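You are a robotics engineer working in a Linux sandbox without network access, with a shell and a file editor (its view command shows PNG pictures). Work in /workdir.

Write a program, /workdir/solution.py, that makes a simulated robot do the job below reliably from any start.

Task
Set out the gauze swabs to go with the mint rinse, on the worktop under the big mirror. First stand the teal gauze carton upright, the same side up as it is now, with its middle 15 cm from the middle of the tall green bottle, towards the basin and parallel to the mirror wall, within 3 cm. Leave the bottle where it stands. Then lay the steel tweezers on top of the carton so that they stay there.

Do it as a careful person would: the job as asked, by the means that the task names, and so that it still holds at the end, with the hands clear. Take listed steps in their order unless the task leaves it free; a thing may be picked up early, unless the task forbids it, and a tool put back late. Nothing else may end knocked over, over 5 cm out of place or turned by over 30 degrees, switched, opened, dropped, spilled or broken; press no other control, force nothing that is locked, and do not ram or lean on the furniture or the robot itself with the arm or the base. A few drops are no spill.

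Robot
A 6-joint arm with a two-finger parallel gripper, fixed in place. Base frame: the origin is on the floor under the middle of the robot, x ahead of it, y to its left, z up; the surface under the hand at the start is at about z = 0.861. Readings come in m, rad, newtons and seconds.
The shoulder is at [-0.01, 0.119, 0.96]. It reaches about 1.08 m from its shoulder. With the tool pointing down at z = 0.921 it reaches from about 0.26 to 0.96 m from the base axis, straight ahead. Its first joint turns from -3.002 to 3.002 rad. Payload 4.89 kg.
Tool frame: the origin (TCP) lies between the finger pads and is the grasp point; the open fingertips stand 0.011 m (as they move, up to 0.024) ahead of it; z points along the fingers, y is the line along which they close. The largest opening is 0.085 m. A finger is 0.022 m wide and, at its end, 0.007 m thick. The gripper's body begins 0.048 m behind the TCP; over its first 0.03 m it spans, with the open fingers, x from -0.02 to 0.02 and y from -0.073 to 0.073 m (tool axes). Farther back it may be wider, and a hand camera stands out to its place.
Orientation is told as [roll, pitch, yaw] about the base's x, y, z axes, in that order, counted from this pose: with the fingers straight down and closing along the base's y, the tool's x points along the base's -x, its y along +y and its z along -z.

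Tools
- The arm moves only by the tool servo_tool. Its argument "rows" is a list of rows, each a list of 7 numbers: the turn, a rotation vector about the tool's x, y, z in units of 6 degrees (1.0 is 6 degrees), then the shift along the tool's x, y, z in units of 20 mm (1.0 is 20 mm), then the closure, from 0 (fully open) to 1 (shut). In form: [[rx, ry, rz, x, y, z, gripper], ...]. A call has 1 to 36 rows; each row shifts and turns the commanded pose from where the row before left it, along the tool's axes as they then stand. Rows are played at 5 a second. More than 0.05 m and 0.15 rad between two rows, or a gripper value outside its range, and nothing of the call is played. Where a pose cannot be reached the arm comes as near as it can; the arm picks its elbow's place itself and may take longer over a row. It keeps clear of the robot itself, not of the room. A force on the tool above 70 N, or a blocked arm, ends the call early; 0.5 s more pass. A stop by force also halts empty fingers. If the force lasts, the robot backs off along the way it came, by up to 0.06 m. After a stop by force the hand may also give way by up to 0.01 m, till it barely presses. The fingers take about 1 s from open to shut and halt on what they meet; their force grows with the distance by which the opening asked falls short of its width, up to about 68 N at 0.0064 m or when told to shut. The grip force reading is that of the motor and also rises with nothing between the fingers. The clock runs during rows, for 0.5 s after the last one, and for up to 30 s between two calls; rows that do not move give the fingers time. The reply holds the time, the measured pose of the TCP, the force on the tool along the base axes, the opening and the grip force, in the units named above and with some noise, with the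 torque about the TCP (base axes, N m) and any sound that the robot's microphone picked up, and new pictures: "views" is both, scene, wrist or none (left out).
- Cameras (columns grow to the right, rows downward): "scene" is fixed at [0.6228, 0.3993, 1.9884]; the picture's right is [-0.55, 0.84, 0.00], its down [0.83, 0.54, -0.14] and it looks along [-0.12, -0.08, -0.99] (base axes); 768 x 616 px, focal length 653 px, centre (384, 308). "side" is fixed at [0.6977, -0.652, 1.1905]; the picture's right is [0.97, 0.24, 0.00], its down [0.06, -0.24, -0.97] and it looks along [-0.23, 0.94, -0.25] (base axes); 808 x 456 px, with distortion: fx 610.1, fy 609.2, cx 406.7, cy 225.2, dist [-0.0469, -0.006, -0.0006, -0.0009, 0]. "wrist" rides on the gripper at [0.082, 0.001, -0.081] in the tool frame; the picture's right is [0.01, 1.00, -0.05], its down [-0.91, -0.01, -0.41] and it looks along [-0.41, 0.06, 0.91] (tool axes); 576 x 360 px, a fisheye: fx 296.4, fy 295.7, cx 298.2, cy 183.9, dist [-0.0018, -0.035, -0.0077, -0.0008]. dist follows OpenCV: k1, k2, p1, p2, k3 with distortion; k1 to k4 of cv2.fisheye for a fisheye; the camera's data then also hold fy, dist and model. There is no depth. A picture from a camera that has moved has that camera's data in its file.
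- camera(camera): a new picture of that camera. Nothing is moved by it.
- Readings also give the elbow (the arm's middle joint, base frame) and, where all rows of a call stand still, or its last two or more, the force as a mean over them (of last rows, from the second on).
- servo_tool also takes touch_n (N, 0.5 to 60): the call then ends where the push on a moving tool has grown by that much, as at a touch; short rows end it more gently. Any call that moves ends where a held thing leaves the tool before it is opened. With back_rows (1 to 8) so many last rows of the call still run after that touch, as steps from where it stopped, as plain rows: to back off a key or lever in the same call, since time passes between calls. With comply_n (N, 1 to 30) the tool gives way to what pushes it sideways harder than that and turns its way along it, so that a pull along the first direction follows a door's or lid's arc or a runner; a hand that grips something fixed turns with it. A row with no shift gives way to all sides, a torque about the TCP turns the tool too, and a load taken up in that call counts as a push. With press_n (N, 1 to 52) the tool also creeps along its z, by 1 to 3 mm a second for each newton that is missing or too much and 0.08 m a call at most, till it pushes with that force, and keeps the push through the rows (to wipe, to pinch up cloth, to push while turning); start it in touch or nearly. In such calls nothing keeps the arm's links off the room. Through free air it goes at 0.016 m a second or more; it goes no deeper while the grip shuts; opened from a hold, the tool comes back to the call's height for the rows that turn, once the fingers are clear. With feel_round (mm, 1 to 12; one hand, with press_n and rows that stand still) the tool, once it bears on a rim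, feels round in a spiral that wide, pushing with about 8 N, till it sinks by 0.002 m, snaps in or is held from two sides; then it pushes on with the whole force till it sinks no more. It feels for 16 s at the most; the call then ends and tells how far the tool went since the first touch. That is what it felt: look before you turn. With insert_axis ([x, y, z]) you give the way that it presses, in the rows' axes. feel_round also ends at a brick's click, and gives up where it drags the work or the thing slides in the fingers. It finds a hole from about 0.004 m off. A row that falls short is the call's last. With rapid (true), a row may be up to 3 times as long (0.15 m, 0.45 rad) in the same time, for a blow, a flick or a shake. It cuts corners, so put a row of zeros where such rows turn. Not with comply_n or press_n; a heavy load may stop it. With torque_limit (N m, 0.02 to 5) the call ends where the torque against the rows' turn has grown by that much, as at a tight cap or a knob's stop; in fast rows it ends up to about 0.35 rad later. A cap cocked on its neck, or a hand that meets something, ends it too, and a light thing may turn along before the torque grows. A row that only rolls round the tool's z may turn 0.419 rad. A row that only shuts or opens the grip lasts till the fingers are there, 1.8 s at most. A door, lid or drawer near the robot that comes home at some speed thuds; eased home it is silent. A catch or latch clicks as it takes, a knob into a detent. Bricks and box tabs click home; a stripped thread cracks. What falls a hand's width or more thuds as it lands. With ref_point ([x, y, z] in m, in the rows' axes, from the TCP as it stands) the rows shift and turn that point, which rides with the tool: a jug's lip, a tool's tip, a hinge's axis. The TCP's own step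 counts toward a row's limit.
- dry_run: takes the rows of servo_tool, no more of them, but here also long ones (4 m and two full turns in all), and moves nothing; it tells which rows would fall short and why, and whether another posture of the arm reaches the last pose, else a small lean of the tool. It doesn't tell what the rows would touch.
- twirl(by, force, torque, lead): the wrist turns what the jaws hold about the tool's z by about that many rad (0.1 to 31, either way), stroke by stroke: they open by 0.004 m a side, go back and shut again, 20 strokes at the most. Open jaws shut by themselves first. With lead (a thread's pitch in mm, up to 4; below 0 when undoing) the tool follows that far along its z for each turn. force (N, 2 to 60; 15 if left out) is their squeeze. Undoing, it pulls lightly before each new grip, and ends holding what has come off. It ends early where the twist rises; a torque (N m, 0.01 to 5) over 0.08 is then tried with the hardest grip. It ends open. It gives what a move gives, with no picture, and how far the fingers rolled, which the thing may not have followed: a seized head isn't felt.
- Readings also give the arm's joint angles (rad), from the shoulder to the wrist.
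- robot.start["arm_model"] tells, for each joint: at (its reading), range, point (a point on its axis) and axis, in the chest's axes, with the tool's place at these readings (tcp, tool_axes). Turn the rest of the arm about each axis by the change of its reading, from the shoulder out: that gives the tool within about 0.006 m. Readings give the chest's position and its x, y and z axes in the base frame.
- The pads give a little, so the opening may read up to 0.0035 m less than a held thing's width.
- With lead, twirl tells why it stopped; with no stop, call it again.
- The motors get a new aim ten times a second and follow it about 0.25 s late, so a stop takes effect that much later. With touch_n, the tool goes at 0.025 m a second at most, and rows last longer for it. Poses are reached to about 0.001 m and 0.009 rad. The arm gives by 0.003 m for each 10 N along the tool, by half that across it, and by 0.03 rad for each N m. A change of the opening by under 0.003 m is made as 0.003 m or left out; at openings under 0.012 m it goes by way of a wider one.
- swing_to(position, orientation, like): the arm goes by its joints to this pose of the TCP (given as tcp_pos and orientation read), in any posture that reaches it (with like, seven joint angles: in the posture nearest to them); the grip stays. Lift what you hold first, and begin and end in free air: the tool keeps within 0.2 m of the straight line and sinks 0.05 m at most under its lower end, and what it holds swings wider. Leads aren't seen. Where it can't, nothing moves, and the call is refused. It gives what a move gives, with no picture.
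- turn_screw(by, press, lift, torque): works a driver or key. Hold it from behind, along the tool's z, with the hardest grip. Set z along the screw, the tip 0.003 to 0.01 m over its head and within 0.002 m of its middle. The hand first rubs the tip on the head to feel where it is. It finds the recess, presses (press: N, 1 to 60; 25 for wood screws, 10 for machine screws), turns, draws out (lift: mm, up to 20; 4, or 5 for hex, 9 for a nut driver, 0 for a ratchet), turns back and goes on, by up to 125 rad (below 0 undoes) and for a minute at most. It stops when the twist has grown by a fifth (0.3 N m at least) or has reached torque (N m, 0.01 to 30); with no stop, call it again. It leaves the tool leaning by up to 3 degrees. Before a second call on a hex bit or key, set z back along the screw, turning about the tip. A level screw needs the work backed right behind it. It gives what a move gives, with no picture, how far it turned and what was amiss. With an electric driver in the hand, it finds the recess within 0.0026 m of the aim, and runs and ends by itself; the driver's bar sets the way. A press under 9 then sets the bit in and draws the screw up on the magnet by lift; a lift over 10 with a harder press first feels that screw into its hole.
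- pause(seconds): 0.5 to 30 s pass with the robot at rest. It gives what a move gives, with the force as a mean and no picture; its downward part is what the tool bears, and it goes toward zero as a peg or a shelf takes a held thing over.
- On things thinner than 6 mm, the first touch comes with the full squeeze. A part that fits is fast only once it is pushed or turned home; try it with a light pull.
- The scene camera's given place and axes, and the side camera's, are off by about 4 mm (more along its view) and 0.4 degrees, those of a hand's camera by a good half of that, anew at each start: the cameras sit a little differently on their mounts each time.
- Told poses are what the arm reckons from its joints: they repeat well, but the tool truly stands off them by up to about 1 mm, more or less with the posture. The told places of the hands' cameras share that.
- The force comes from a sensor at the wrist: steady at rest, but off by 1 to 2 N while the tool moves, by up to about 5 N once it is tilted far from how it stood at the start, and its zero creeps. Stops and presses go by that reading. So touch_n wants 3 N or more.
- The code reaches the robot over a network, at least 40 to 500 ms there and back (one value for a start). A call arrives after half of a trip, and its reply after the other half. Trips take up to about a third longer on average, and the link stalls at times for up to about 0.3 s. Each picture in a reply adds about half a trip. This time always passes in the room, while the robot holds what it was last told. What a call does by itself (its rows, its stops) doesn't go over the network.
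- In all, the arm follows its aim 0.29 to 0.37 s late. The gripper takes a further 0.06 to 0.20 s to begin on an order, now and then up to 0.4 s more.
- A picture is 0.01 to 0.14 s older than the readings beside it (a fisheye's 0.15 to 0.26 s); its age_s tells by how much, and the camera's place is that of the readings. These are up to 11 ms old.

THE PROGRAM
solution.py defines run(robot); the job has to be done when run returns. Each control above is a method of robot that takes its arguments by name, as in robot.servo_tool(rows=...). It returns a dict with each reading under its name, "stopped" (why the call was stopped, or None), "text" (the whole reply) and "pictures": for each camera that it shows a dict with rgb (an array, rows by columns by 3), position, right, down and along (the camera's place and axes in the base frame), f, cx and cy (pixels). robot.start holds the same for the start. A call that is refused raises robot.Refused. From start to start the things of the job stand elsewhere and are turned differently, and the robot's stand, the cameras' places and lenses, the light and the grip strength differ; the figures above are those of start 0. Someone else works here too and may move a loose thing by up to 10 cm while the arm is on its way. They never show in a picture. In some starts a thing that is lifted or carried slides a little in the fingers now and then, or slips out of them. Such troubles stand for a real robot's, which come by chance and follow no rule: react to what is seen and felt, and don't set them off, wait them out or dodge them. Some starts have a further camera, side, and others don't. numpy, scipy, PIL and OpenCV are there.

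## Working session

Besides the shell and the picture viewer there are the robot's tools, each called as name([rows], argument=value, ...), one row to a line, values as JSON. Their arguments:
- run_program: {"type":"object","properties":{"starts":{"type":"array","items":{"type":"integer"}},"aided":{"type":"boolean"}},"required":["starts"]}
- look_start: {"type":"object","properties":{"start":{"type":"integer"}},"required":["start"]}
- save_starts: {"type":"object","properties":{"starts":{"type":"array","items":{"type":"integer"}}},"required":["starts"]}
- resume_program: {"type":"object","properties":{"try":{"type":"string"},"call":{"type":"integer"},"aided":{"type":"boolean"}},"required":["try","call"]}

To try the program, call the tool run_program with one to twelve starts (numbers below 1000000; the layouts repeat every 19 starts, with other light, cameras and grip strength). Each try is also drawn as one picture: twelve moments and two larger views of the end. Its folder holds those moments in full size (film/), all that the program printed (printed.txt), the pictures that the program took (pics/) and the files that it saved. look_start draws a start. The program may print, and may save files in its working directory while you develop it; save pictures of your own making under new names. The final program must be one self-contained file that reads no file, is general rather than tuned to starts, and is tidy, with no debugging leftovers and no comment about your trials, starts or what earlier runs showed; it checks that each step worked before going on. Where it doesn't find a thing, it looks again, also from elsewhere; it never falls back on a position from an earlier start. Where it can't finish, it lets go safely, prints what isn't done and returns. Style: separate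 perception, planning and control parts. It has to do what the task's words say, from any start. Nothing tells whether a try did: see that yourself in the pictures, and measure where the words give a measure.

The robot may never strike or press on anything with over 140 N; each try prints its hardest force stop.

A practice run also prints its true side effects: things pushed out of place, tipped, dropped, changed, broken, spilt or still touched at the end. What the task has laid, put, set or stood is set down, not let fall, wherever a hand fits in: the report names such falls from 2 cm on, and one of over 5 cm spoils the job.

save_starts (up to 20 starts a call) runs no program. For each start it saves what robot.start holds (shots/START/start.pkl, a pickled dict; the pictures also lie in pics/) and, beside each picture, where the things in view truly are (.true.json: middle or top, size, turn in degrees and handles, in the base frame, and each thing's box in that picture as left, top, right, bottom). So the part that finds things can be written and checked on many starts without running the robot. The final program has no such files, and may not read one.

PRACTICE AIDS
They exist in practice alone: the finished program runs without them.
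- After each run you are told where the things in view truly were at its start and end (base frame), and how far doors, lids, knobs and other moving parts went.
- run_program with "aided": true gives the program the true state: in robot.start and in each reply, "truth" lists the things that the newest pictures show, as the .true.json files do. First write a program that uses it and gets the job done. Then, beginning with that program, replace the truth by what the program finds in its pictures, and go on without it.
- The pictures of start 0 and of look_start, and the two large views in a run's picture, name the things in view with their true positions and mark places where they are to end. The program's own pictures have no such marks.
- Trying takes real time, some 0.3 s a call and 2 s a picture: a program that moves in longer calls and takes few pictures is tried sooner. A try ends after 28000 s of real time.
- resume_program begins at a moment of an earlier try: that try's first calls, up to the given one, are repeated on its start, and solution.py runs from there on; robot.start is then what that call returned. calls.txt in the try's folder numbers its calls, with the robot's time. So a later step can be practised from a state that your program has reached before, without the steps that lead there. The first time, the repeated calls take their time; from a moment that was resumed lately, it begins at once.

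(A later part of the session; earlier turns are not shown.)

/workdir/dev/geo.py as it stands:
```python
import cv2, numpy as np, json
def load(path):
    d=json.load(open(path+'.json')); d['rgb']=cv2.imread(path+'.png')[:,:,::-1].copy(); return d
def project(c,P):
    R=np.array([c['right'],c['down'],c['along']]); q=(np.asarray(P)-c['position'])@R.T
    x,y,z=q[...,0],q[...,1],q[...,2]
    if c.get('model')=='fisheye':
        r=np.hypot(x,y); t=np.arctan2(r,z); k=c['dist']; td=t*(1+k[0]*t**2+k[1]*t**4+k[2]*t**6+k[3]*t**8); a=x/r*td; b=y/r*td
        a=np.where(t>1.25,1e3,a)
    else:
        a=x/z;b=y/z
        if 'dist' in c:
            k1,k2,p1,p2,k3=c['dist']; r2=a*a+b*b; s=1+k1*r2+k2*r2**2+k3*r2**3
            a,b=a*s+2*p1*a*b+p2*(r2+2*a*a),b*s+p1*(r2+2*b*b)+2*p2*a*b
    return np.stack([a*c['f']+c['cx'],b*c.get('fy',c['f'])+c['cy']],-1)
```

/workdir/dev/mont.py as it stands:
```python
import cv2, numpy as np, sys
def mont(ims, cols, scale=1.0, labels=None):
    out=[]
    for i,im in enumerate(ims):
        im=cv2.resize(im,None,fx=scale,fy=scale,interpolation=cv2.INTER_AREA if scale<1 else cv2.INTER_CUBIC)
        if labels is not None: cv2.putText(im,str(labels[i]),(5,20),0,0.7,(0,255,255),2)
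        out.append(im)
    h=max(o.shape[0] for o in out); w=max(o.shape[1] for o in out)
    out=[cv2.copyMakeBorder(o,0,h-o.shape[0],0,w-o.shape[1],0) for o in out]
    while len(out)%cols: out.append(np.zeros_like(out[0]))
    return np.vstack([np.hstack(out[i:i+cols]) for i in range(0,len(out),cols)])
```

View /workdir/dev/a.png

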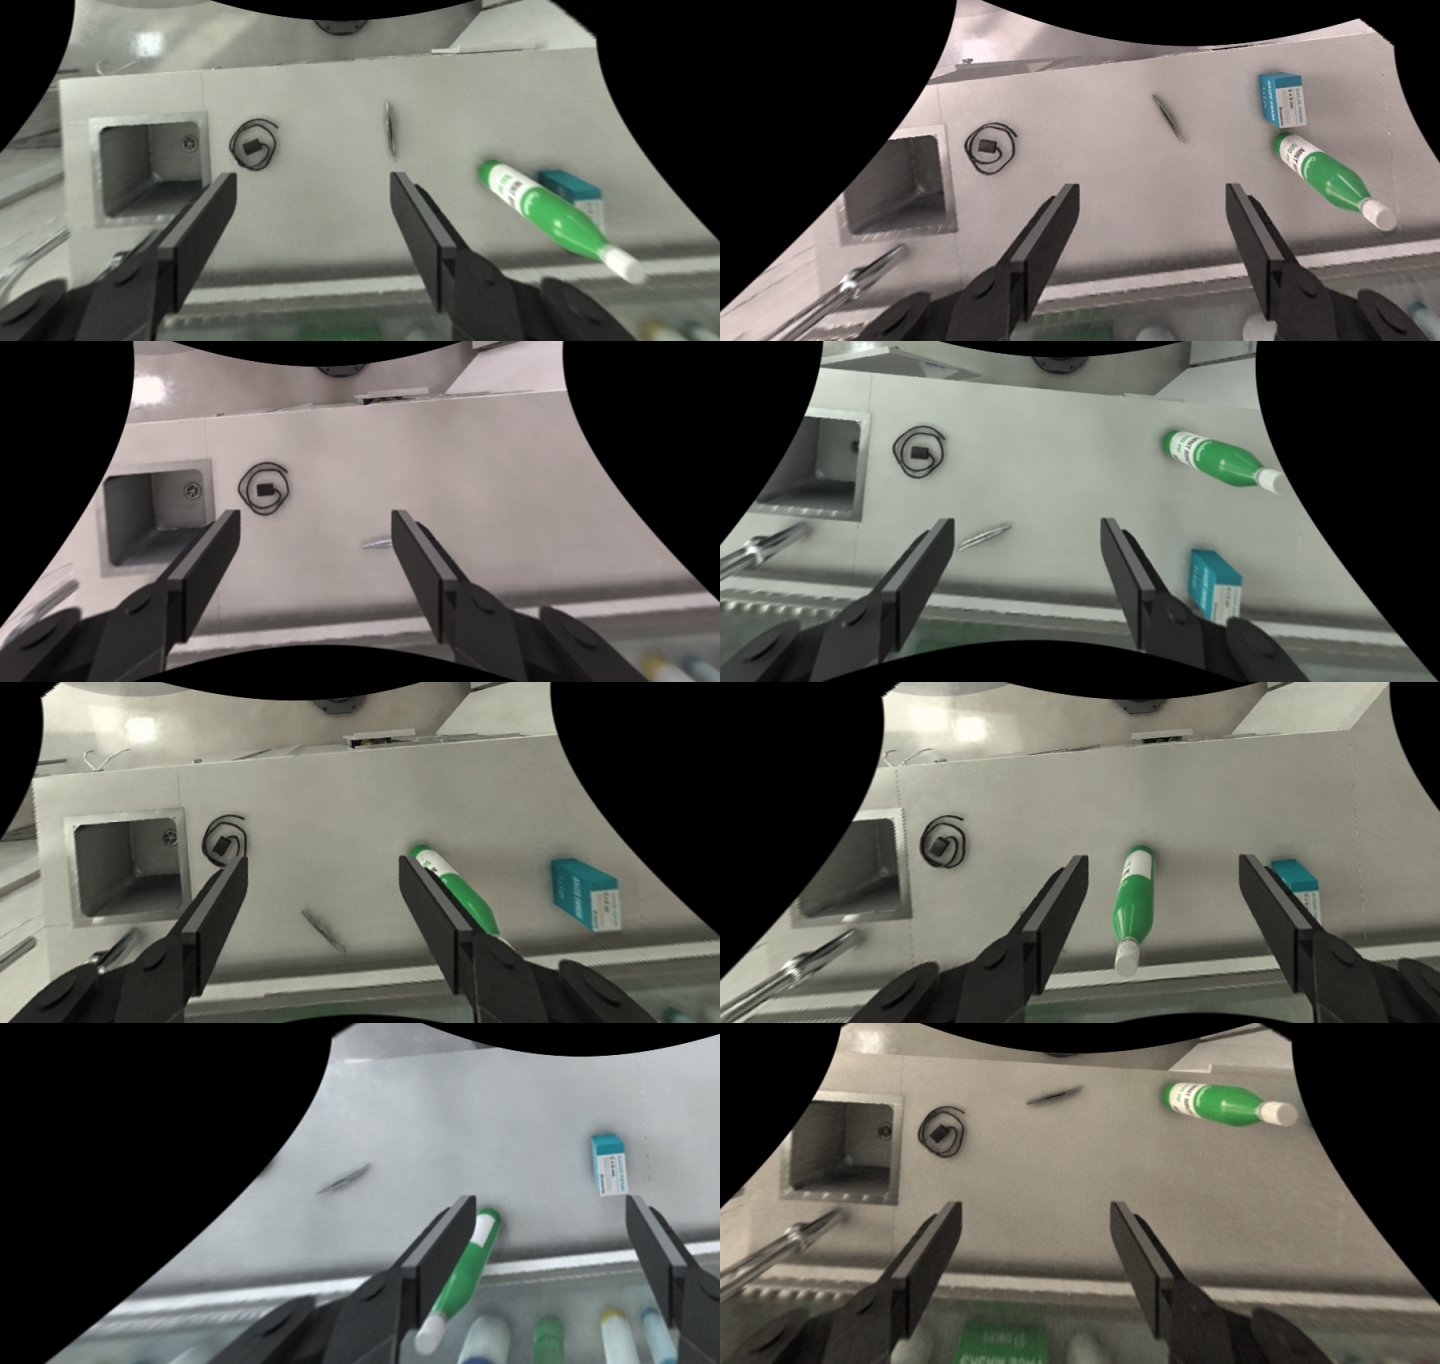

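```bash
cd /workdir; mkdir -p src; cat > src/a_head.py <<'E'
"""Stand the gauze carton beside the mint rinse, then lay the tweezers on the carton.

Perception turns pictures into the poses of the things, planning chooses
grips and paths that keep clear of the room, control moves the arm, and the
job runs look - act - check until both steps are seen to hold.
Lengths are in metres, angles in radians, places in the robot's base frame.
"""
import itertools
from dataclasses import dataclass, replace

import cv2
import numpy as np
from scipy import ndimage, optimize, sparse
from scipy.sparse.csgraph import dijkstra
from scipy.spatial.transform import Rotation
from scipy.special import expit

# The task.
GOAL_DISTANCE = 0.15
GOAL_TOLERANCE = 0.03

# The furniture. Its place and the worktop's true height are measured.
NOMINAL_HEIGHT = 0.861
WORKTOP_DEPTH = 0.50
BOARD_HEIGHTS = (0.033, 0.055)      # the white board at the foot of the glass cabinet
CABINET_HEIGHT = 0.30
SHELF_SETBACK = 0.03                # how far back the things on the cabinet stand

# Rough shapes of the things. The fits refine their sizes.
CARTON_SIZE = (0.11, 0.06, 0.06)
CARTON_BAND = 0.21                  # share of the top's length that is printed teal
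BOTTLE_RADIUS, BOTTLE_HEIGHT = 0.035, 0.19
BOTTLE_LAYERS = (                   # top down: bottom, top, radius, green all round
    (0.172, 0.190, 0.018, False), (0.160, 0.172, 0.019, True), (0.150, 0.160, 0.025, True),
    (0.140, 0.150, 0.030, True), (0.095, 0.138, 0.035, True), (0.020, 0.095, 0.036, False),
    (0.002, 0.020, 0.035, True))
TWEEZERS_SIZE = (0.15, 0.017, 0.008)

# The hand.
FULL_OPENING = 0.085
TOOL_DOWN = np.diag([-1.0, 1.0, -1.0])
UP = np.array([0.0, 0.0, 1.0])


class Trouble(Exception):
    """A step did not work out; the job looks again and decides anew."""


# --------------------------------------------------------------------------
# Geometry
# --------------------------------------------------------------------------

def heading(yaw):
    return np.array([np.cos(yaw), np.sin(yaw)])


def wrap(angle, period=2 * np.pi):
    return (angle + period / 2) % period - period / 2


def about_z(yaw):
    return Rotation.from_euler("z", yaw).as_matrix()


def at_height(xy, z):
    xy = np.asarray(xy, float)
    return np.concatenate([xy, np.full(xy.shape[:-1] + (1,), z)], axis=-1)


def distance(a, b):
    return float(np.linalg.norm(np.subtract(a, b)))


def fingertip_reach(opening):
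    """How far the fingertips stand ahead of the TCP; they swing on an arc."""
    return float(np.interp(opening, [0.0, 0.02, 0.04, 0.06, 0.085],
                           [0.024, 0.024, 0.0225, 0.019, 0.011]))


@dataclass(frozen=True)
class Room:
    """The worktop: its height, the direction to the cabinet and that cabinet's distance."""
    height: float
    yaw: float
    wall: float

    @property
    def inward(self):
        return heading(self.yaw)

    @property
    def along(self):
        return heading(self.yaw + np.pi / 2)

    def wall_gap(self, xy):
        return self.wall - xy @ self.inward

    def edge_gap(self, xy):
        return WORKTOP_DEPTH - self.wall_gap(xy)

    def place(self, wall_gap, along):
        return (np.multiply.outer(self.wall - wall_gap, self.inward)
                + np.multiply.outer(along, self.along))

    def gap(self, points):
        """Distance from the glass cabinet and from what stands on it."""
        ahead = self.wall_gap(points[..., :2])
        above = points[..., 2] - self.height - CABINET_HEIGHT
        return np.minimum(np.maximum(ahead, above), ahead + SHELF_SETBACK)


@dataclass(frozen=True)
class Box:
    """The carton, or the tweezers' bounds: middle, height of the foot, long axis, size."""
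    xy: np.ndarray
    foot: float
    yaw: float
    size: tuple

    @property
    def top(self):
        return self.foot + self.size[2]

    def points(self, shares):
        """Points given as shares of the size: -0.5..0.5 along and across, 0..1 upwards."""
        local = np.asarray(shares, float) * self.size
        return local @ about_z(self.yaw).T + at_height(self.xy, self.foot)

    def corners(self):
        return self.points(list(itertools.product((-0.5, 0.5), (-0.5, 0.5), (0, 1))))

    def gap(self, points):
        middle = at_height(self.xy, (self.foot + self.top) / 2)
        over = np.abs((points - middle) @ about_z(self.yaw)) - np.array(self.size) / 2
        return np.linalg.norm(np.maximum(over, 0), axis=-1) + np.minimum(over.max(axis=-1), 0)


@dataclass(frozen=True)
class Bottle:
    xy: np.ndarray
    foot: float
    radius: float = BOTTLE_RADIUS
    height: float = BOTTLE_HEIGHT

    def corners(self):
        ring = heading(np.linspace(0, 2 * np.pi, 16, endpoint=False)).T * self.radius
        return np.vstack([at_height(self.xy + ring * girth, self.foot + self.height * share)
                          for share, girth in ((0, 1), (0.78, 1), (1, 0.55))])

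    def gap(self, points):
        aside = np.linalg.norm(points[..., :2] - self.xy, axis=-1) - self.radius
        above = points[..., 2] - self.foot - self.height
        return np.where((aside > 0) & (above > 0), np.hypot(aside, above), np.maximum(aside, above))


E
cat > src/b_perception.py <<'E'
# --------------------------------------------------------------------------
# Perception
# --------------------------------------------------------------------------

class View:
    """One picture of the wrist's fisheye camera, white-balanced, with the hand masked out."""

    def __init__(self, picture, tcp, tool_axes, opening):
        self.eye = np.array(picture["position"], float)
        self.axes = np.array([picture["right"], picture["down"], picture["along"]], float)
        self.focal = np.array([picture["f"], picture.get("fy", picture["f"])], float)
        self.centre = np.array([picture["cx"], picture["cy"]], float) - 0.5
        self.angles, self.radii = self._lens_curve(picture)
        rgb = cv2.GaussianBlur(np.asarray(picture["rgb"], np.float32), (0, 0), 0.7) + 1
        self.shape = rgb.shape[:2]
        self.rays = self._pixel_rays()
        self.valid = ~self._lens_rim(rgb) & ~self._hand_mask(tcp, tool_axes, opening)
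        brightness = rgb.mean(axis=2)
        cast = np.median((rgb / brightness[..., None])[self.valid], axis=0)
        colour = (rgb / cast / np.median(brightness[self.valid])).astype(np.float32)
        self.grey = colour.mean(axis=2)
        hue, saturation, value = cv2.split(cv2.cvtColor(colour, cv2.COLOR_RGB2HSV))
        vivid = np.clip((saturation - 0.15) / 0.24, 0, 1) * (value > 0.2) * self.valid
        self.green = vivid * ((hue > 100) & (hue < 162))
        self.teal = vivid * ((hue > 168) & (hue < 212))

    @staticmethod
    def _lens_curve(picture):
        """Angles off the optical axis, and the radii (in focal lengths) at which they show."""
        angles = np.linspace(0, 1.4, 600)
        k = list(picture.get("dist", (0, 0)))
        if picture.get("model") == "fisheye":
            return angles, angles * np.polyval(k[::-1] + [1], angles ** 2)
        radii = np.tan(angles) * np.polyval([k[1], k[0], 1], np.tan(angles) ** 2)
        return angles, np.maximum.accumulate(radii)

    def _pixel_rays(self):
        offset = (np.dstack(np.indices(self.shape)[::-1]) - self.centre) / self.focal
        radius = np.linalg.norm(offset, axis=2) + 1e-9
        angle = np.interp(radius, np.maximum.accumulate(self.radii), self.angles)
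        return np.dstack([offset * (np.sin(angle) / radius)[..., None], np.cos(angle)]) @ self.axes

    def _lens_rim(self, rgb):
        """The black corners outside the lens's image circle."""
        black = (rgb.max(axis=2) < 0.15 * np.median(rgb)) & (self.rays @ self.axes[2] < np.cos(0.85))
        return ndimage.binary_dilation(ndimage.binary_opening(black, iterations=2), iterations=7)

    def _hand_mask(self, tcp, tool_axes, opening):
        tip, pad = fingertip_reach(opening), opening / 2
        parts = (   # cross-sections: z, half extent in x, inner and outer y
            ((tip, 0.011, pad, pad + 0.008), (tip - 0.04, 0.012, pad, pad + 0.016)),
            ((tip - 0.038, 0.02, pad, pad + 0.016), (tip - 0.056, 0.02, pad - 0.018, pad + 0.034),
             (-0.075, 0.02, 0.0, 0.075)))
        mask = np.zeros(self.shape, bool)
        for sections, side in itertools.product(parts, (-1, 1)):
            points = [(x, side * y, z) for z, half, *ys in sections for x in (-half, half) for y in ys]
            mask |= self.silhouette(np.array(points) @ tool_axes.T + tcp, margin=9)
        return mask

    def project(self, points):
        local = (points - self.eye) @ self.axes.T
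        aside = np.linalg.norm(local[..., :2], axis=-1) + 1e-9
        radius = np.interp(np.arctan2(aside, local[..., 2]), self.angles, self.radii, right=2.0)
        return local[..., :2] * (radius / aside)[..., None] * self.focal + self.centre

    def silhouette(self, corners, margin):
        """The pixels covered by the convex body with these corners, grown by margin pixels."""
        share = np.linspace(0, 0.5, 4)[:, None, None, None]
        points = corners[:, None] * share + corners[None] * (1 - share)
        hull = cv2.convexHull(np.round(self.project(points.reshape(-1, 3))).astype(np.int32))
        mask = np.zeros(self.shape, np.uint8)
        cv2.fillConvexPoly(mask, hull, 1)
        cv2.polylines(mask, [hull], True, 1, 2 * margin + 1)
        return mask > 0

    def sample(self, image, points):
        """The image's values where a grid of points shows; zero outside the picture."""
        pixels = self.project(points).astype(np.float32)
        return cv2.remap(image.astype(np.float32), pixels[..., 0], pixels[..., 1], cv2.INTER_LINEAR)

    def on_plane(self, rays, height):
        reach = (height - self.eye[2]) / np.minimum(rays[..., 2:], -0.05)
        return self.eye[:2] + rays[..., :2] * reach


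def masked_blur(image, seen, sigma):
    weight = seen.astype(np.float32)
    return (cv2.GaussianBlur(image * weight, (0, 0), sigma)
            / (cv2.GaussianBlur(weight, (0, 0), sigma) + 1e-4))


def find_room(views, height):
    """Find the cabinet's white foot board: a long bright stripe that runs along the mirror wall."""
    low, high = BOARD_HEIGHTS

    def stripe_strength(yaw, walls):
        line = Room(height, yaw, 0.0).place(*np.meshgrid(-walls, np.arange(-0.5, 0.7, 0.01)))
        total, count = 0.0, 20.0
        for view in views:
            below, lower, upper, above = (at_height(line, height + z) for z in
                                          (low - 0.006, low + 0.005, high - 0.005, high + 0.006))
            seen = view.sample(view.valid, below) * view.sample(view.valid, above) > 0.99
            shade = np.log(view.grey)
            step = (2 * np.clip(view.sample(shade, lower) - view.sample(shade, below), -0.4, 0.4)
                    + np.clip(view.sample(shade, upper) - view.sample(shade, above), -0.4, 0.4))
            total, count = total + (step * seen).sum(axis=0), count + seen.sum(axis=0)
        return total / count

    def best(yaws, walls):
        table = np.array([stripe_strength(yaw, walls) for yaw in yaws])
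        i, j = np.unravel_index(table.argmax(), table.shape)
        return yaws[i], walls[j], table[i, j]

    yaw, wall, _ = best(np.radians(np.arange(-30, 30.1, 1.0)), np.arange(0.6, 1.15, 0.004))
    yaw, wall, strength = best(yaw + np.radians(np.arange(-1, 1.1, 0.2)),
                               wall + np.arange(-0.012, 0.012, 0.001))
    return Room(height, float(yaw), float(wall)) if strength > 0.25 else None


def find_basin(view, room):
    """The middle of the basin, a wide dark hollow with a sharp rim in the worktop, or None."""
    cell = 0.005
    grid = room.place(*np.meshgrid(np.arange(0.07, WORKTOP_DEPTH - 0.02, cell),
                                   np.arange(-1.3, 1.3, cell)))
    points = at_height(grid, room.height)
    seen = view.sample(view.valid & (view.green + view.teal < 0.3), points) > 0.99
    if not seen.any():
        return None
    grey = view.sample(view.grey, points)
    grey /= np.median(grey[seen])
    labels, count = ndimage.label(ndimage.binary_opening(seen & (grey < 0.65), np.ones((11, 11))))
    for blob in sorted((labels == i + 1 for i in range(count)), key=np.sum, reverse=True):
        rim = ndimage.binary_dilation(blob, iterations=5) & ~ndimage.binary_dilation(blob, iterations=2) & seen
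        if blob.sum() * cell ** 2 > 0.015 and rim.any() and np.median(grey[rim]) > 1.5 * np.median(grey[blob]):
            return grid[blob].mean(axis=0)
    return None


def colour_patches(view, colour, room):
    """Patches of a colour that may stand on the worktop, largest first, each with its nearest spot."""
    solid = ndimage.binary_opening(colour > 0.6, iterations=2)
    labels, count = ndimage.label(ndimage.binary_dilation(solid, iterations=2))
    patches = sorted((solid & (labels == i + 1) for i in range(count)), key=np.sum, reverse=True)
    for patch in patches[:5]:
        spots = view.on_plane(view.rays[patch], room.height)
        nearest = spots[np.linalg.norm(spots - view.eye[:2], axis=1).argmin()]
        if len(spots) > 60 and room.wall_gap(nearest) > 0 and room.edge_gap(nearest) > -0.04:
            yield patch, nearest


def fit_shape(view, colour, usable, build, paint, guess, prior, blurs):
    """Adjust a shape's numbers until its painted picture matches a colour map.

    build makes the shape from the numbers, paint draws it with soft edges, and
    prior gives extra residuals. Returns the numbers and the overlap reached (0..1).
    """
    numbers, overlap = np.array(guess, float), 0.0
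    for blur in blurs:
        window = view.silhouette(build(numbers).corners(), int(6 + 4 * blur)) & usable
        stride = max(1, int(np.sqrt(window.sum() / (6000 / blur))))
        window = window[::stride, ::stride]
        if window.sum() < 50:
            return numbers, 0.0
        rays = view.rays[::stride, ::stride][window]
        seen = masked_blur(colour.astype(np.float32), usable, blur)[::stride, ::stride][window]
        sharpness = 1.7 * view.focal[0] / np.hypot(blur, 0.7)

        def residuals(x):
            return np.append((paint(build(x), view.eye, rays, sharpness, seen) - seen) * stride, prior(x))

        numbers = optimize.least_squares(residuals, numbers, x_scale="jac", ftol=1e-4, max_nfev=15).x
        painted = paint(build(numbers), view.eye, rays, sharpness, seen) > 0.5
        overlap = (painted & (seen > 0.5)).sum() / max((painted | (seen > 0.5)).sum(), 1)
    return numbers, overlap


def share_in_view(view, usable, shape):
    corners = shape.corners()
    return float(view.sample(usable, (corners[:, None] + corners[None]) / 2).mean())


def paint_bottle(bottle, eye, rays, sharpness, seen):
    """How green each ray should be; on the cap and the label, whatever is seen counts as right."""
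    axis = bottle.xy - eye[:2]
    closest = rays[:, :2] @ axis / ((rays[:, :2] ** 2).sum(axis=1) + 1e-9)
    climb = np.where(np.abs(rays[:, 2]) < 1e-6, 1e-6, rays[:, 2])
    painted = np.zeros(len(rays))
    for low, high, radius, green in BOTTLE_LAYERS[::-1]:
        ends = [(bottle.foot + z * bottle.height / BOTTLE_HEIGHT - eye[2]) / climb for z in (low, high)]
        reach = np.clip(np.clip(closest, np.minimum(*ends), np.maximum(*ends)), 0.01, 3.0)
        miss = np.linalg.norm(rays[:, :2] * reach[:, None] - axis, axis=1)
        cover = expit((radius * bottle.radius / BOTTLE_RADIUS - miss) / reach * sharpness)
        painted += cover * ((1.0 if green else seen) - painted)
    return painted


def find_bottle(view, room):
    """The upright green bottle, or None."""
    usable = view.valid & ~ndimage.binary_dilation(view.teal > 0.5, iterations=3)
    nominal = np.array([BOTTLE_RADIUS, BOTTLE_HEIGHT])

    def build(x):
        return Bottle(x[:2], room.height, x[2], x[3])

    for patch, _ in colour_patches(view, view.green, room):
        middle = view.rays[patch].mean(axis=0)
        fits = [fit_shape(view, view.green, usable, build, paint_bottle,
                          [*view.on_plane(middle, room.height + z), *nominal],
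                          lambda x: 300 * (x[2:] / nominal - 1), (6, 3))
                for z in (0.012, 0.07, 0.12) if room.height + z < view.eye[2] - 0.03]
        numbers, overlap = fit_shape(view, view.green, usable, build, paint_bottle,
                                     max(fits, key=lambda fit: fit[1])[0],
                                     lambda x: 60 * (x[2:] / nominal - 1), (2, 1))
        bottle = build(numbers)
        if (overlap > 0.8 and np.abs(numbers[2:] / nominal - 1).max() < 0.15
                and room.wall_gap(bottle.xy) > 0.02 and share_in_view(view, usable, bottle) > 0.45):
            return bottle
    return None


def paint_convex(corners, eye, rays, sharpness):
    """How far each ray is covered by the convex body with these corners, which lies below the eye."""
    sights = corners - eye
    flat = sights[:, :2] / np.maximum(-sights[:, 2:], 1e-3)
    outline = sights[cv2.convexHull(flat.astype(np.float32), returnPoints=False)[:, 0]]
    normals = np.cross(outline, np.roll(outline, 1, axis=0))
    normals *= (np.sign(normals @ sights.mean(axis=0)) / (np.linalg.norm(normals, axis=1) + 1e-12))[:, None]
    return expit((normals @ rays.T).min(axis=0) * sharpness)


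def paint_carton(carton, eye, rays, sharpness, _seen):
    """How teal each ray should be: the whole carton but for the white label on its top."""
    label = carton.points(list(itertools.product((CARTON_BAND - 0.5, 0.5), (-0.5, 0.5), (1,))))
    return (paint_convex(carton.corners(), eye, rays, sharpness)
            - paint_convex(label, eye, rays, sharpness))


def find_carton(view, room, size, bottle=None):
    """The teal carton, standing with its label up and of about this size, or None."""
    size = np.array(size)

    def build(x):
        return Box(x[:2], room.height, x[2], tuple(x[3:]))

    for patch, nearest in colour_patches(view, view.teal, room):
        usable = view.valid & ~ndimage.binary_dilation(view.green > 0.5, iterations=3)
        if bottle and distance(bottle.xy, view.eye[:2]) < distance(nearest, view.eye[:2]) + size[1]:
            usable &= ~view.silhouette(bottle.corners(), 2) | (view.teal > 0.5)
        middle = view.on_plane(view.rays[patch].mean(axis=0), room.height + 0.7 * size[2])
        fits = [fit_shape(view, view.teal, usable, lambda x: build(np.append(x, size)), paint_carton,
                          [*(middle + 0.25 * size[0] * heading(yaw)), yaw], lambda x: [], (7, 3))
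                for yaw in room.yaw + np.arange(6) * np.pi / 3]
        numbers, overlap = fit_shape(view, view.teal, usable, build, paint_carton,
                                     [*max(fits, key=lambda fit: fit[1])[0], *size],
                                     lambda x: 60 * (x[3:] / size - 1), (2, 1))
        carton = build(numbers)
        if (overlap > 0.7 and np.abs(numbers[3:] / CARTON_SIZE - 1).max() < 0.15
                and share_in_view(view, usable, carton) > 0.6):
            return carton
    return None


E
cat > dev/common.py <<'E'
import sys,os,glob,pickle,time,types; sys.path.insert(0,'dev')
import numpy as np, cv2
from mont import mont
src=''.join(open(f).read() for f in sorted(glob.glob('src/[a-z]_*.py')))
open('dev/built.py','w').write(src)
import built as S
from scipy.spatial.transform import Rotation as Rot
def view(c,r): return S.View(c,np.array(r['tcp_pos']),Rot.from_euler('xyz',r['orientation']).as_matrix()@S.TOOL_DOWN,r['gripper_width'])
def true_room(T):
    w=T['mirror worktop']; y=np.radians(w['yaw']); return S.Room(w['top'][2],y,np.array(w['top'][:2])@S.heading(y)+0.262)
def shots():
    import json
    for i in sorted(os.listdir('shots'),key=int):
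        d=pickle.load(open(f'shots/{i}/start.pkl','rb')); T={}
        for f in glob.glob(f'shots/{i}/pics/*.true.json'):
            for t in json.load(open(f))['things']: T[t['name']]=t
        yield i,d['pictures']['wrist'],d,T
def runs(pat='runs/004*'):
    for f in sorted(glob.glob(pat+'/data.pkl')): yield f.split('/')[1],pickle.load(open(f,'rb'))
E
cat > dev/t1.py <<'E'
from common import *
np.set_printoptions(precision=1,suppress=True)
ims=[]
for name,L in runs():
    V=[view(c,r) for c,r,T in L]; T=L[-1][2]; tr=true_room(T)
    t=time.time(); room=S.find_room(V[:3],tr.height)
    print(name,'room',round(np.degrees(room.yaw-tr.yaw),1),round(1000*(room.wall-tr.wall)),round(time.time()-t,2),[None if (b:=S.find_basin(v,room)) is None else round(b[1],2) for v in V])
    for k,v in enumerate(V):
        t=time.time(); b=S.find_bottle(v,room); t1=time.time(); c=S.find_carton(v,room,S.CARTON_SIZE,b); t2=time.time()
        print('  ',k,'B',b and (1000*np.r_[b.xy-T['mint rinse bottle']['centre'][:2],b.radius,b.height]),'C',c and np.r_[1000*(c.xy-T['gauze box']['centre'][:2]),np.degrees(S.wrap(c.yaw))-T['gauze box']['yaw'],1000*np.array(c.size)],f'{t1-t:.1f} {t2-t1:.1f}')
    im=L[3][0]['rgb'][:,:,::-1].copy(); im[~V[3].valid,2]+=70; ims.append(im)
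cv2.imwrite('dev/a.png',mont(ims[:9],3,0.8))
E
python3 dev/t1.py
```

```text
004_start100 room -0.4 3 1.38 [np.float64(-0.61), np.float64(-0.54), None, None, None, None, None]
   0 B [  1.6   4.   34.1 182.7] C [  2.9   3.3  -0.8 111.5  60.   60.4] 0.4 0.2
   1 B [  2.7   0.9  34.  181.4] C [  2.6   0.7  -0.8 110.5  59.8  60.1] 0.3 0.2
   2 B [  1.6  -3.1  33.4 179.5] C None 0.4 0.3
   3 B [  2.8  -2.2  33.8 184.6] C [  1.7  -0.8  -0.2 108.5  60.6  59.9] 0.4 0.2
   4 B [  2.    3.2  34.7 178.9] C [  1.9   2.2  -0.4 111.7  59.9  60.4] 0.3 0.2
   5 B None C None 0.0 0.0
   6 B None C None 0.0 0.0
004_start101 room -0.6 -2 1.47 [np.float64(-0.59), None, None, None, None, None]
   0 B None C None 0.0 0.0
   1 B [  3.2  -2.5  34.5 189.6] C [  1.8  -1.5  -0.3 110.   59.6  60.3] 0.4 0.3
   2 B None C [  0.9  -0.3  -0.5 109.7  59.6  60. ] 0.0 0.3
   3 B None C [ -0.    0.1  -0.4 108.8  60.4  59.9] 0.0 0.2
   4 B [  0.6  -0.1  34.4 179.6] C None 0.3 0.0
   5 B [  2.5  -0.2  34.1 183.1] C None 0.4 0.0
004_start102 room -0.4 1 1.4 [np.float64(-0.63), np.float64(-0.59), None, None, None, np.float64(-0.62), None]
   0 B [  2.   10.4  34.4 186.5] C [  2.    8.4   0.3 110.   60.   60.4] 0.5 0.3
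   1 B None C [  0.5   5.7   0.2 110.8  59.8  60.2] 0.0 0.2
   2 B [  0.9   3.1  34.  181. ] C [ -1.    3.8  -0.  109.5  60.4  59.7] 0.3 0.2
   3 B [  0.8   3.   34.1 180.7] C [ -1.8   3.8   0.2 107.5  60.4  59.7] 0.3 0.2
   4 B [ -0.6   5.3  34.1 179.5] C [ 21.9 -83.4 -90.2 115.5  60.   59.8] 0.3 0.3
   5 B None C [  0.5   8.6   0.4 109.9  60.   60.3] 0.0 0.2
   6 B None C None 0.0 0.0
004_start107 room 0.2 -2 1.42 [np.float64(-0.71), None, None, None, None, None, None]
   0 B [ -0.2  -5.   33.6 180.3] C None 0.4 0.2
   1 B [ -0.2  -3.5  33.5 182.8] C [ -1.   -4.3  -0.5 109.9  60.2  59.5] 0.4 0.2
   2 B [ -1.8  -5.5  33.4 179.8] C [ -6.6 -13.9 -14.1 109.8  60.   59.8] 0.3 0.2
   3 B None C [ -2.4  -2.   -0.2 107.9  60.2  59.3] 0.0 0.2
   4 B [ -0.4  -2.3  33.9 179.4] C None 0.3 0.0
   5 B None C None 0.0 0.0
   6 B None C None 0.0 0.0
004_start108 room 0.0 -5 1.4 [np.float64(-0.63), np.float64(-0.6), None, None, np.float64(-0.56), None, None]
   0 B None C [ -8.   -5.6   0.1 109.7  60.   60.2] 0.3 0.2
   1 B [ -3.5  -2.1  33.8 180.4] C None 0.3 0.2
   2 B [ -0.2  -1.8  34.2 180.4] C [ -4.4   0.7   2.6 109.9  61.   60. ] 0.4 0.2
   3 B [ -0.8  -4.9  33.6 189.5] C [ -3.8  -2.7  -0.1 108.6  60.3  59.9] 0.4 0.2
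   4 B [ -2.8  -2.7  34.1 178.9] C [ -4.7  -5.3  -0.6 109.1  60.   60.4] 0.3 0.2
   5 B [ -2.1  -4.8  33.7 180.2] C None 0.4 0.0
   6 B None C None 0.4 0.0
004_start109 room 0.4 2 1.38 [np.float64(-0.61), np.float64(-0.56), None, None, None, None, None]
   0 B None C None 0.7 0.0
   1 B [  2.5  -2.2  34.5 184.2] C [  0.7  -3.   -0.  109.8  59.7  59.9] 0.4 0.3
   2 B None C [  0.4  -3.6   0.1 108.3  60.4  59.1] 0.3 0.2
   3 B [  3.8  -5.1  34.  175.7] C [  0.4  -3.7  -0.1 107.7  60.4  59.7] 0.4 0.2
   4 B [  1.5  -1.8  34.4 180.9] C None 0.4 0.2
   5 B None C None 0.0 0.0
   6 B None C None 0.0 0.0
004_start111 room -0.2 -3 1.4 [np.float64(-0.64), None, None, None, None, np.float64(-0.61), None]
   0 B [  1.7  -1.3  33.4 179.2] C None 0.5 0.0
   1 B [  0.7   0.7  32.9 188.4] C [  2.1  -3.   -0.2 109.9  59.6  60.5] 0.4 0.2
   2 B [ -0.3   2.4  32.8 178.5] C [  1.   -0.6  -0.5 108.2  59.9  59.8] 0.4 0.2
   3 B None C [  0.7   0.6  -0.2 107.5  60.2  59.6] 0.5 0.2
   4 B [  2.   -0.1  33.9 176. ] C None 0.3 0.2
   5 B None C None 0.0 0.0
   6 B None C None 0.0 0.0
004_start96 room 0.6 -1 1.44 [np.float64(-0.58), np.float64(-0.56), None, None, None, np.float64(-0.5), None]
   0 B [  0.2   2.4  34.1 183.3] C None 0.4 0.2
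   1 B None C None 0.8 0.2
   2 B None C [ -0.3   0.2  -1.5 109.4  60.3  59.3] 0.4 0.2
   3 B [ -1.   -1.9  33.2 177.1] C [ -1.9   0.9   0.5 105.9  60.5  59.3] 0.4 0.2
   4 B [ -0.9   1.7  33.9 182. ] C None 0.3 0.5
   5 B [ -1.1   0.5  34.  180.5] C None 0.4 0.2
   6 B None C None 0.5 0.2
004_start97 room 0.4 -2 1.39 [np.float64(-0.56), np.float64(-0.52), None, None, None, None, None]
   0 B None C None 0.4 0.2
   1 B [  0.8  -3.   33.8 180.3] C [  0.6  -2.8  -0.3 109.2  59.5  59.9] 0.3 0.2
   2 B [  1.9  -3.5  33.7 179.1] C [  0.7  -2.3  -0.1 108.2  59.9  59.5] 0.4 0.2
   3 B [  2.9  -2.9  34.2 178.5] C [  0.5  -2.   -0.1 107.2  60.1  59.4] 0.4 0.2
   4 B [  1.5  -2.2  34.2 178.5] C None 0.3 0.2
   5 B None C [  1.8  -2.7  -0.1 109.9  59.3  60.2] 0.4 0.3
   6 B None C None 0.0 0.2
004_start99 room -0.2 -2 1.39 [np.float64(-0.63), None, None, None, None, None, None]
   0 B None C None 0.7 0.2
   1 B [  0.3   1.2  34.3 181.9] C None 0.5 0.0
   2 B None C [ -1.6  -5.6  -9.  109.9  60.4  60. ] 0.4 0.2
   3 B [ -2.2  -2.1  34.1 176.9] C [ -3.5   1.1   0.2 108.3  60.2  59.6] 0.3 0.2
   4 B [ -2.2   2.3  34.5 179.8] C None 0.3 0.2
   5 B None C None 0.0 0.0
   6 B None C None 0.0 0.0
```

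View /workdir/dev/a.png

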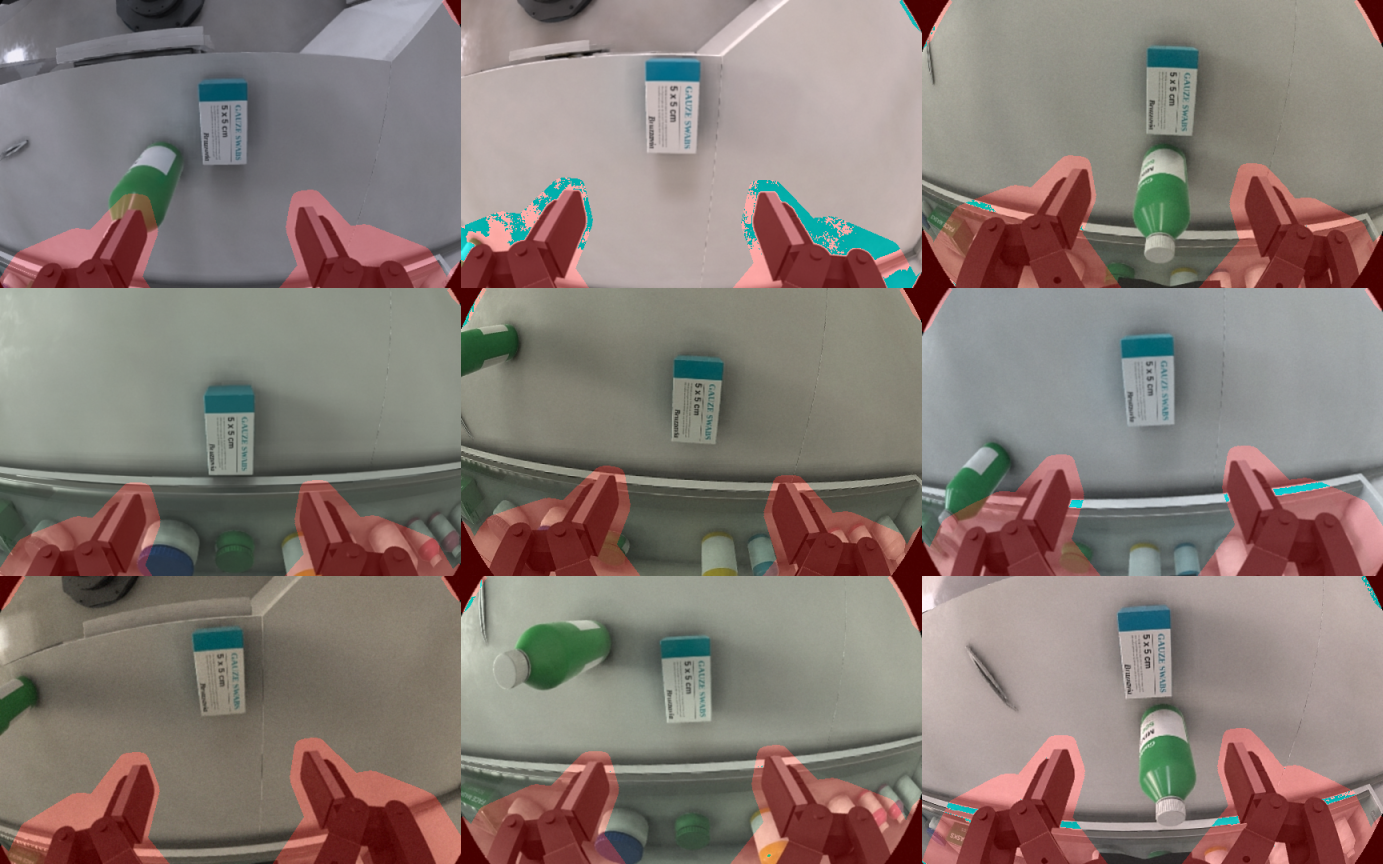

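```bash
cd /workdir; cat > dev/t2.py <<'E'
from common import *
from geo import load,project
import json
# average side views of the bottle on a vertical plane through its axis
acc=[]
for i in os.listdir('shots'):
    T={t['name']:t for t in json.load(open(f'shots/{i}/pics/000_side.true.json'))['things']}
    if 'mint rinse bottle' not in T: continue
    c=load(f'shots/{i}/pics/000_side'); b=np.array(T['mint rinse bottle']['centre']); d=b[:2]-c['position'][:2]; dist=np.linalg.norm(d); d/=dist
    A,Z=np.meshgrid(np.arange(-0.06,0.06,0.0005),np.arange(0.21,-0.03,-0.0005))
    P=np.dstack([b[0]+A*d[1],b[1]-A*d[0],b[2]-0.095+Z]); p=project(c,P).astype(np.float32)
    im=cv2.remap(c['rgb'][:,:,::-1].copy(),p[...,0],p[...,1],2)
    for z in np.arange(0,0.2,0.02): y=int((0.21-z)/0.0005); cv2.line(im,(0,y),(40,y),(0,255,255)); cv2.putText(im,f'{z:.2f}',(0,y-2),0,0.35,(0,255,255))
    acc.append(((c['position'][2]-b[2])/dist,im))
acc.sort(key=lambda a:a[0]); print([round(a[0],2) for a in acc[:5]])
cv2.imwrite('dev/a.png',mont([a[1] for a in acc[:5]],5))
E
python3 dev/t2.py
```

```text
[np.float64(0.2), np.float64(0.2), np.float64(0.24), np.float64(0.27), np.float64(0.29)]
```

View /workdir/dev/a.png

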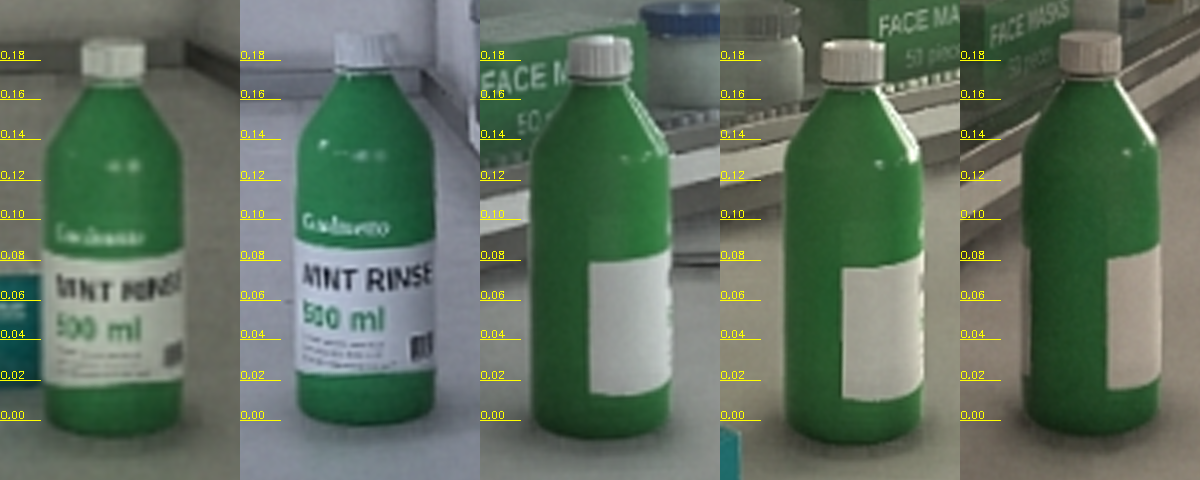

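```bash
cd /workdir; python3 - <<'E'
import re
s=open('src/a_head.py').read()
a=s.index('    (0.172, 0.190'); b=s.index('TWEEZERS_SIZE')
s=s[:a]+'''    (0.168, 0.190, 0.017, False), (0.158, 0.164, 0.017, True), (0.148, 0.155, 0.023, True),
    (0.138, 0.146, 0.028, True), (0.128, 0.137, 0.032, True), (0.090, 0.127, 0.035, True),
    (0.022, 0.090, 0.036, False), (0.003, 0.022, 0.035, True))
'''+s[b:]
open('src/a_head.py','w').write(s)
s=open('src/b_perception.py').read()
s=s.replace('''def share_in_view(view, usable, shape):
    corners = shape.corners()
    return float(view.sample(usable, (corners[:, None] + corners[None]) / 2).mean())
''','''def share_in_view(view, usable, corners):
    return float(view.sample(usable, (corners[:, None] + corners[None]) / 2).mean())
''')
s=s.replace('share_in_view(view, usable, bottle) > 0.45','share_in_view(view, usable, bottle.corners()) > 0.45')
s=s.replace('''        if (overlap > 0.7 and np.abs(numbers[3:] / CARTON_SIZE - 1).max() < 0.15
                and share_in_view(view, usable, carton) > 0.6):''','''        if (overlap > 0.7 and np.abs(numbers[3:] / CARTON_SIZE - 1).max() < 0.15
                and share_in_view(view, usable, carton_top(carton, 0, CARTON_BAND)) > 0.9):''')
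s=s.replace('''def paint_carton(''','''def carton_top(carton, start, end):
    """The corners of a stretch of the top, counted in lengths from the end with the teal band."""
    return carton.points(list(itertools.product((start - 0.5, end - 0.5), (-0.5, 0.5), (1,))))


def paint_carton(''')
s=s.replace('''    label = carton.points(list(itertools.product((CARTON_BAND - 0.5, 0.5), (-0.5, 0.5), (1,))))
''','').replace('paint_convex(label, eye','paint_convex(carton_top(carton, CARTON_BAND, 1), eye')
s+='''def long_axis(spots, weights):
    """Middle, direction, length and width of a streak of weighted spots."""
    mean = np.average(spots, axis=0, weights=weights)
    spreads, axes = np.linalg.eigh(np.cov(spots.T, aweights=weights))
    first, last = np.percentile((spots - mean) @ axes[:, 1], (0.2, 99.8))
    return (mean + axes[:, 1] * (first + last) / 2, float(np.arctan2(axes[1, 1], axes[0, 1])),
            last - first, np.sqrt(12 * max(spreads[0], 0)))


def worktop_marks(view, room, standing, cell):
    """A map of the bare worktop in view: its places, how much each stands out, and which are seen."""
    reach = min(0.45, 1.6 * (view.eye[2] - room.height))
    grid = room.place(*np.meshgrid(np.arange(-0.004, WORKTOP_DEPTH - 0.008, cell),
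                                   view.eye[:2] @ room.along + np.arange(-reach, reach, cell)))
    points = at_height(grid, room.height + TWEEZERS_SIZE[2] / 2)
    free = view.valid & ~ndimage.binary_dilation(
        ndimage.binary_opening(view.green + view.teal > 0.6), iterations=3)
    for thing in standing:
        free &= ~view.silhouette(thing.corners(), 4)
    seen = view.sample(free, points) > 0.99
    if not seen.any():
        return grid, np.zeros(seen.shape), seen

    def contrast():
        nearest = ndimage.distance_transform_edt(~seen, return_distances=False, return_indices=True)
        shade = view.sample(np.log(view.grey), points)[tuple(nearest)]
        levels = np.clip(shade * 128 + 176.5, 0, 255).astype(np.uint8)
        return shade - (cv2.medianBlur(levels, int(0.06 / cell) | 1) - 176.0) / 128

    # Sprawling dark things, such as a coiled lead, are left out.
    labels, _ = ndimage.label(ndimage.binary_dilation(seen & (contrast() < -0.45)))
    for index in np.flatnonzero(np.bincount(labels.ravel())[1:] > 100) + 1:
        if long_axis(grid[labels == index], None)[3] > 0.035:
            seen &= ndimage.distance_transform_edt(labels != index) * cell > 0.008
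    return grid, masked_blur(np.abs(contrast()).astype(np.float32), seen, 0.002 / cell) * seen, seen


def find_tweezers(view, room, standing):
    """The tweezers, a straight streak of their length on the bare worktop, or None."""
    cell = 0.0015
    grid, marks, seen = worktop_marks(view, room, standing, cell)
    hidden = ndimage.binary_dilation(~seen, iterations=2)
    found, best = None, 0.0
    for level in (0.04, 0.06, 0.09, 0.13):
        labels, _ = ndimage.label(marks > level)
        for index in np.flatnonzero(np.bincount(labels.ravel())[1:] * cell ** 2 > 0.0009) + 1:
            streak = labels == index
            weights = np.minimum(marks[streak], 0.3)
            middle, yaw, length, width = long_axis(grid[streak], weights)
            shortest = 0.125 if (streak & hidden).any() else 0.11
            if shortest < length < 0.18 and 0.009 < width < 0.028 and weights.mean() > 0.075:
                score = np.exp(-((length - TWEEZERS_SIZE[0]) / 0.03) ** 2) * weights.mean()
                if score > best:
                    found, best = Box(middle, room.height, yaw, TWEEZERS_SIZE), score
    return found


'''
open('src/b_perception.py','w').write(s)
E
cat > dev/t3.py <<'E'
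from common import *
np.set_printoptions(precision=1,suppress=True)
items=[(f'{n[9:]}/{k}',c,r,L[-1][2]) for n,L in runs() for k,(c,r,T) in enumerate(L)]+list(shots())
bad=[];E={'b':[],'c':[],'t':[]};lab=[]
for name,c,r,T in items:
    v=view(c,r); room=true_room(T); why=''
    b=S.find_bottle(v,room); ca=S.find_carton(v,room,S.CARTON_SIZE,b); t0=time.time(); tw=S.find_tweezers(v,room,[x for x in (b,ca) if x]); dt=time.time()-t0
    t=T['tweezers']; tt=S.Box(np.array(t['centre'][:2]),room.height,np.radians(t['yaw']),S.TWEEZERS_SIZE)
    if tw:
        e=np.r_[1000*(tw.xy-tt.xy)@S.about_z(tt.yaw)[:2,:2],np.degrees(S.wrap(tw.yaw-tt.yaw,np.pi))]; E['t'].append(e)
        if abs(e[0])>12 or abs(e[1])>7 or abs(e[2])>4: why+=f' T{e}'
    elif S.share_in_view(v,v.valid,tt.corners())>0.99 and abs((tt.xy-v.eye[:2])@room.along)<0.35: why+=' Tmiss'
    if 'mint rinse bottle' in T:
        tb=S.Bottle(np.array(T['mint rinse bottle']['centre'][:2]),room.height)
        if b:
            e=1000*np.r_[b.xy-tb.xy,b.radius,b.height]; E['b'].append(e)
            if np.hypot(*e[:2])>10: why+=f' B{e}'
        elif S.share_in_view(v,v.valid,tb.corners())>0.6: why+=' Bmiss'
    tc=S.Box(np.array(T['gauze box']['centre'][:2]),room.height,np.radians(T['gauze box']['yaw']),S.CARTON_SIZE)
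    if ca:
        e=np.r_[1000*(ca.xy-tc.xy),np.degrees(S.wrap(ca.yaw-tc.yaw)),1000*np.array(ca.size)]; E['c'].append(e)
        if np.hypot(*e[:2])>10 or abs(e[2])>4: why+=f' C{e}'
    elif S.share_in_view(v,v.valid,tc.corners())>0.95: why+=' Cmiss'
    if why: print(name,why); bad.append(c['rgb'][:,:,::-1].copy()); lab.append(name+why[:12])
for k in E: print(k,len(E[k]),np.mean(E[k],0),np.std(E[k],0))
print(dt)
if bad: cv2.imwrite('dev/a.png',mont(bad[:16],4,0.7,lab))
E
python3 dev/t3.py
```

```text
100/0  Cmiss
100/2  Cmiss
102/0  B[  2.    9.9  34.6 191.5]
102/1  T[-5.2 -8.5  1.5]
107/1  T[-14.4  -0.2  -0.3]
108/0  T[-21.6   5.2  -1.8]
108/4  T[-315.6 -148.5  -47. ]
96/2  T[-3.8  9.  -2.3]
96/3  T[ 7.2 13.3 -1.7]
96/4  Cmiss
99/2  T[-441.3  387.6   66.1] C[ -1.6  -5.6  -9.  109.9  60.4  60. ]
99/4  Cmiss
4  T[-13.8   5.2  -0.8]
11  T[458.8 332.6  87. ]
12  Tmiss
15  Tmiss
17  T[17.1 -5.1  5.9]
20  Cmiss
21  T[267.9 237.5 -28.8]
22  Cmiss
28  T[-283.2  544.4   52.6]
34  T[-0.1  8.1 -2.3]
2002  T[-296.8 -469.7  -16.1]
123456  T[-14.8   0.4  -1.8]
b 52 [  0.5  -0.5  34.3 188.4] [2.  3.1 0.4 2.2]
c 52 [ -0.4  -0.4  -0.4 109.3  60.   59.8] [2.3 3.  1.4 1.  0.4 0.5]
t 70 [-11.8  13.2   1.7] [102.6 109.9  16. ]
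0.10295748710632324
```

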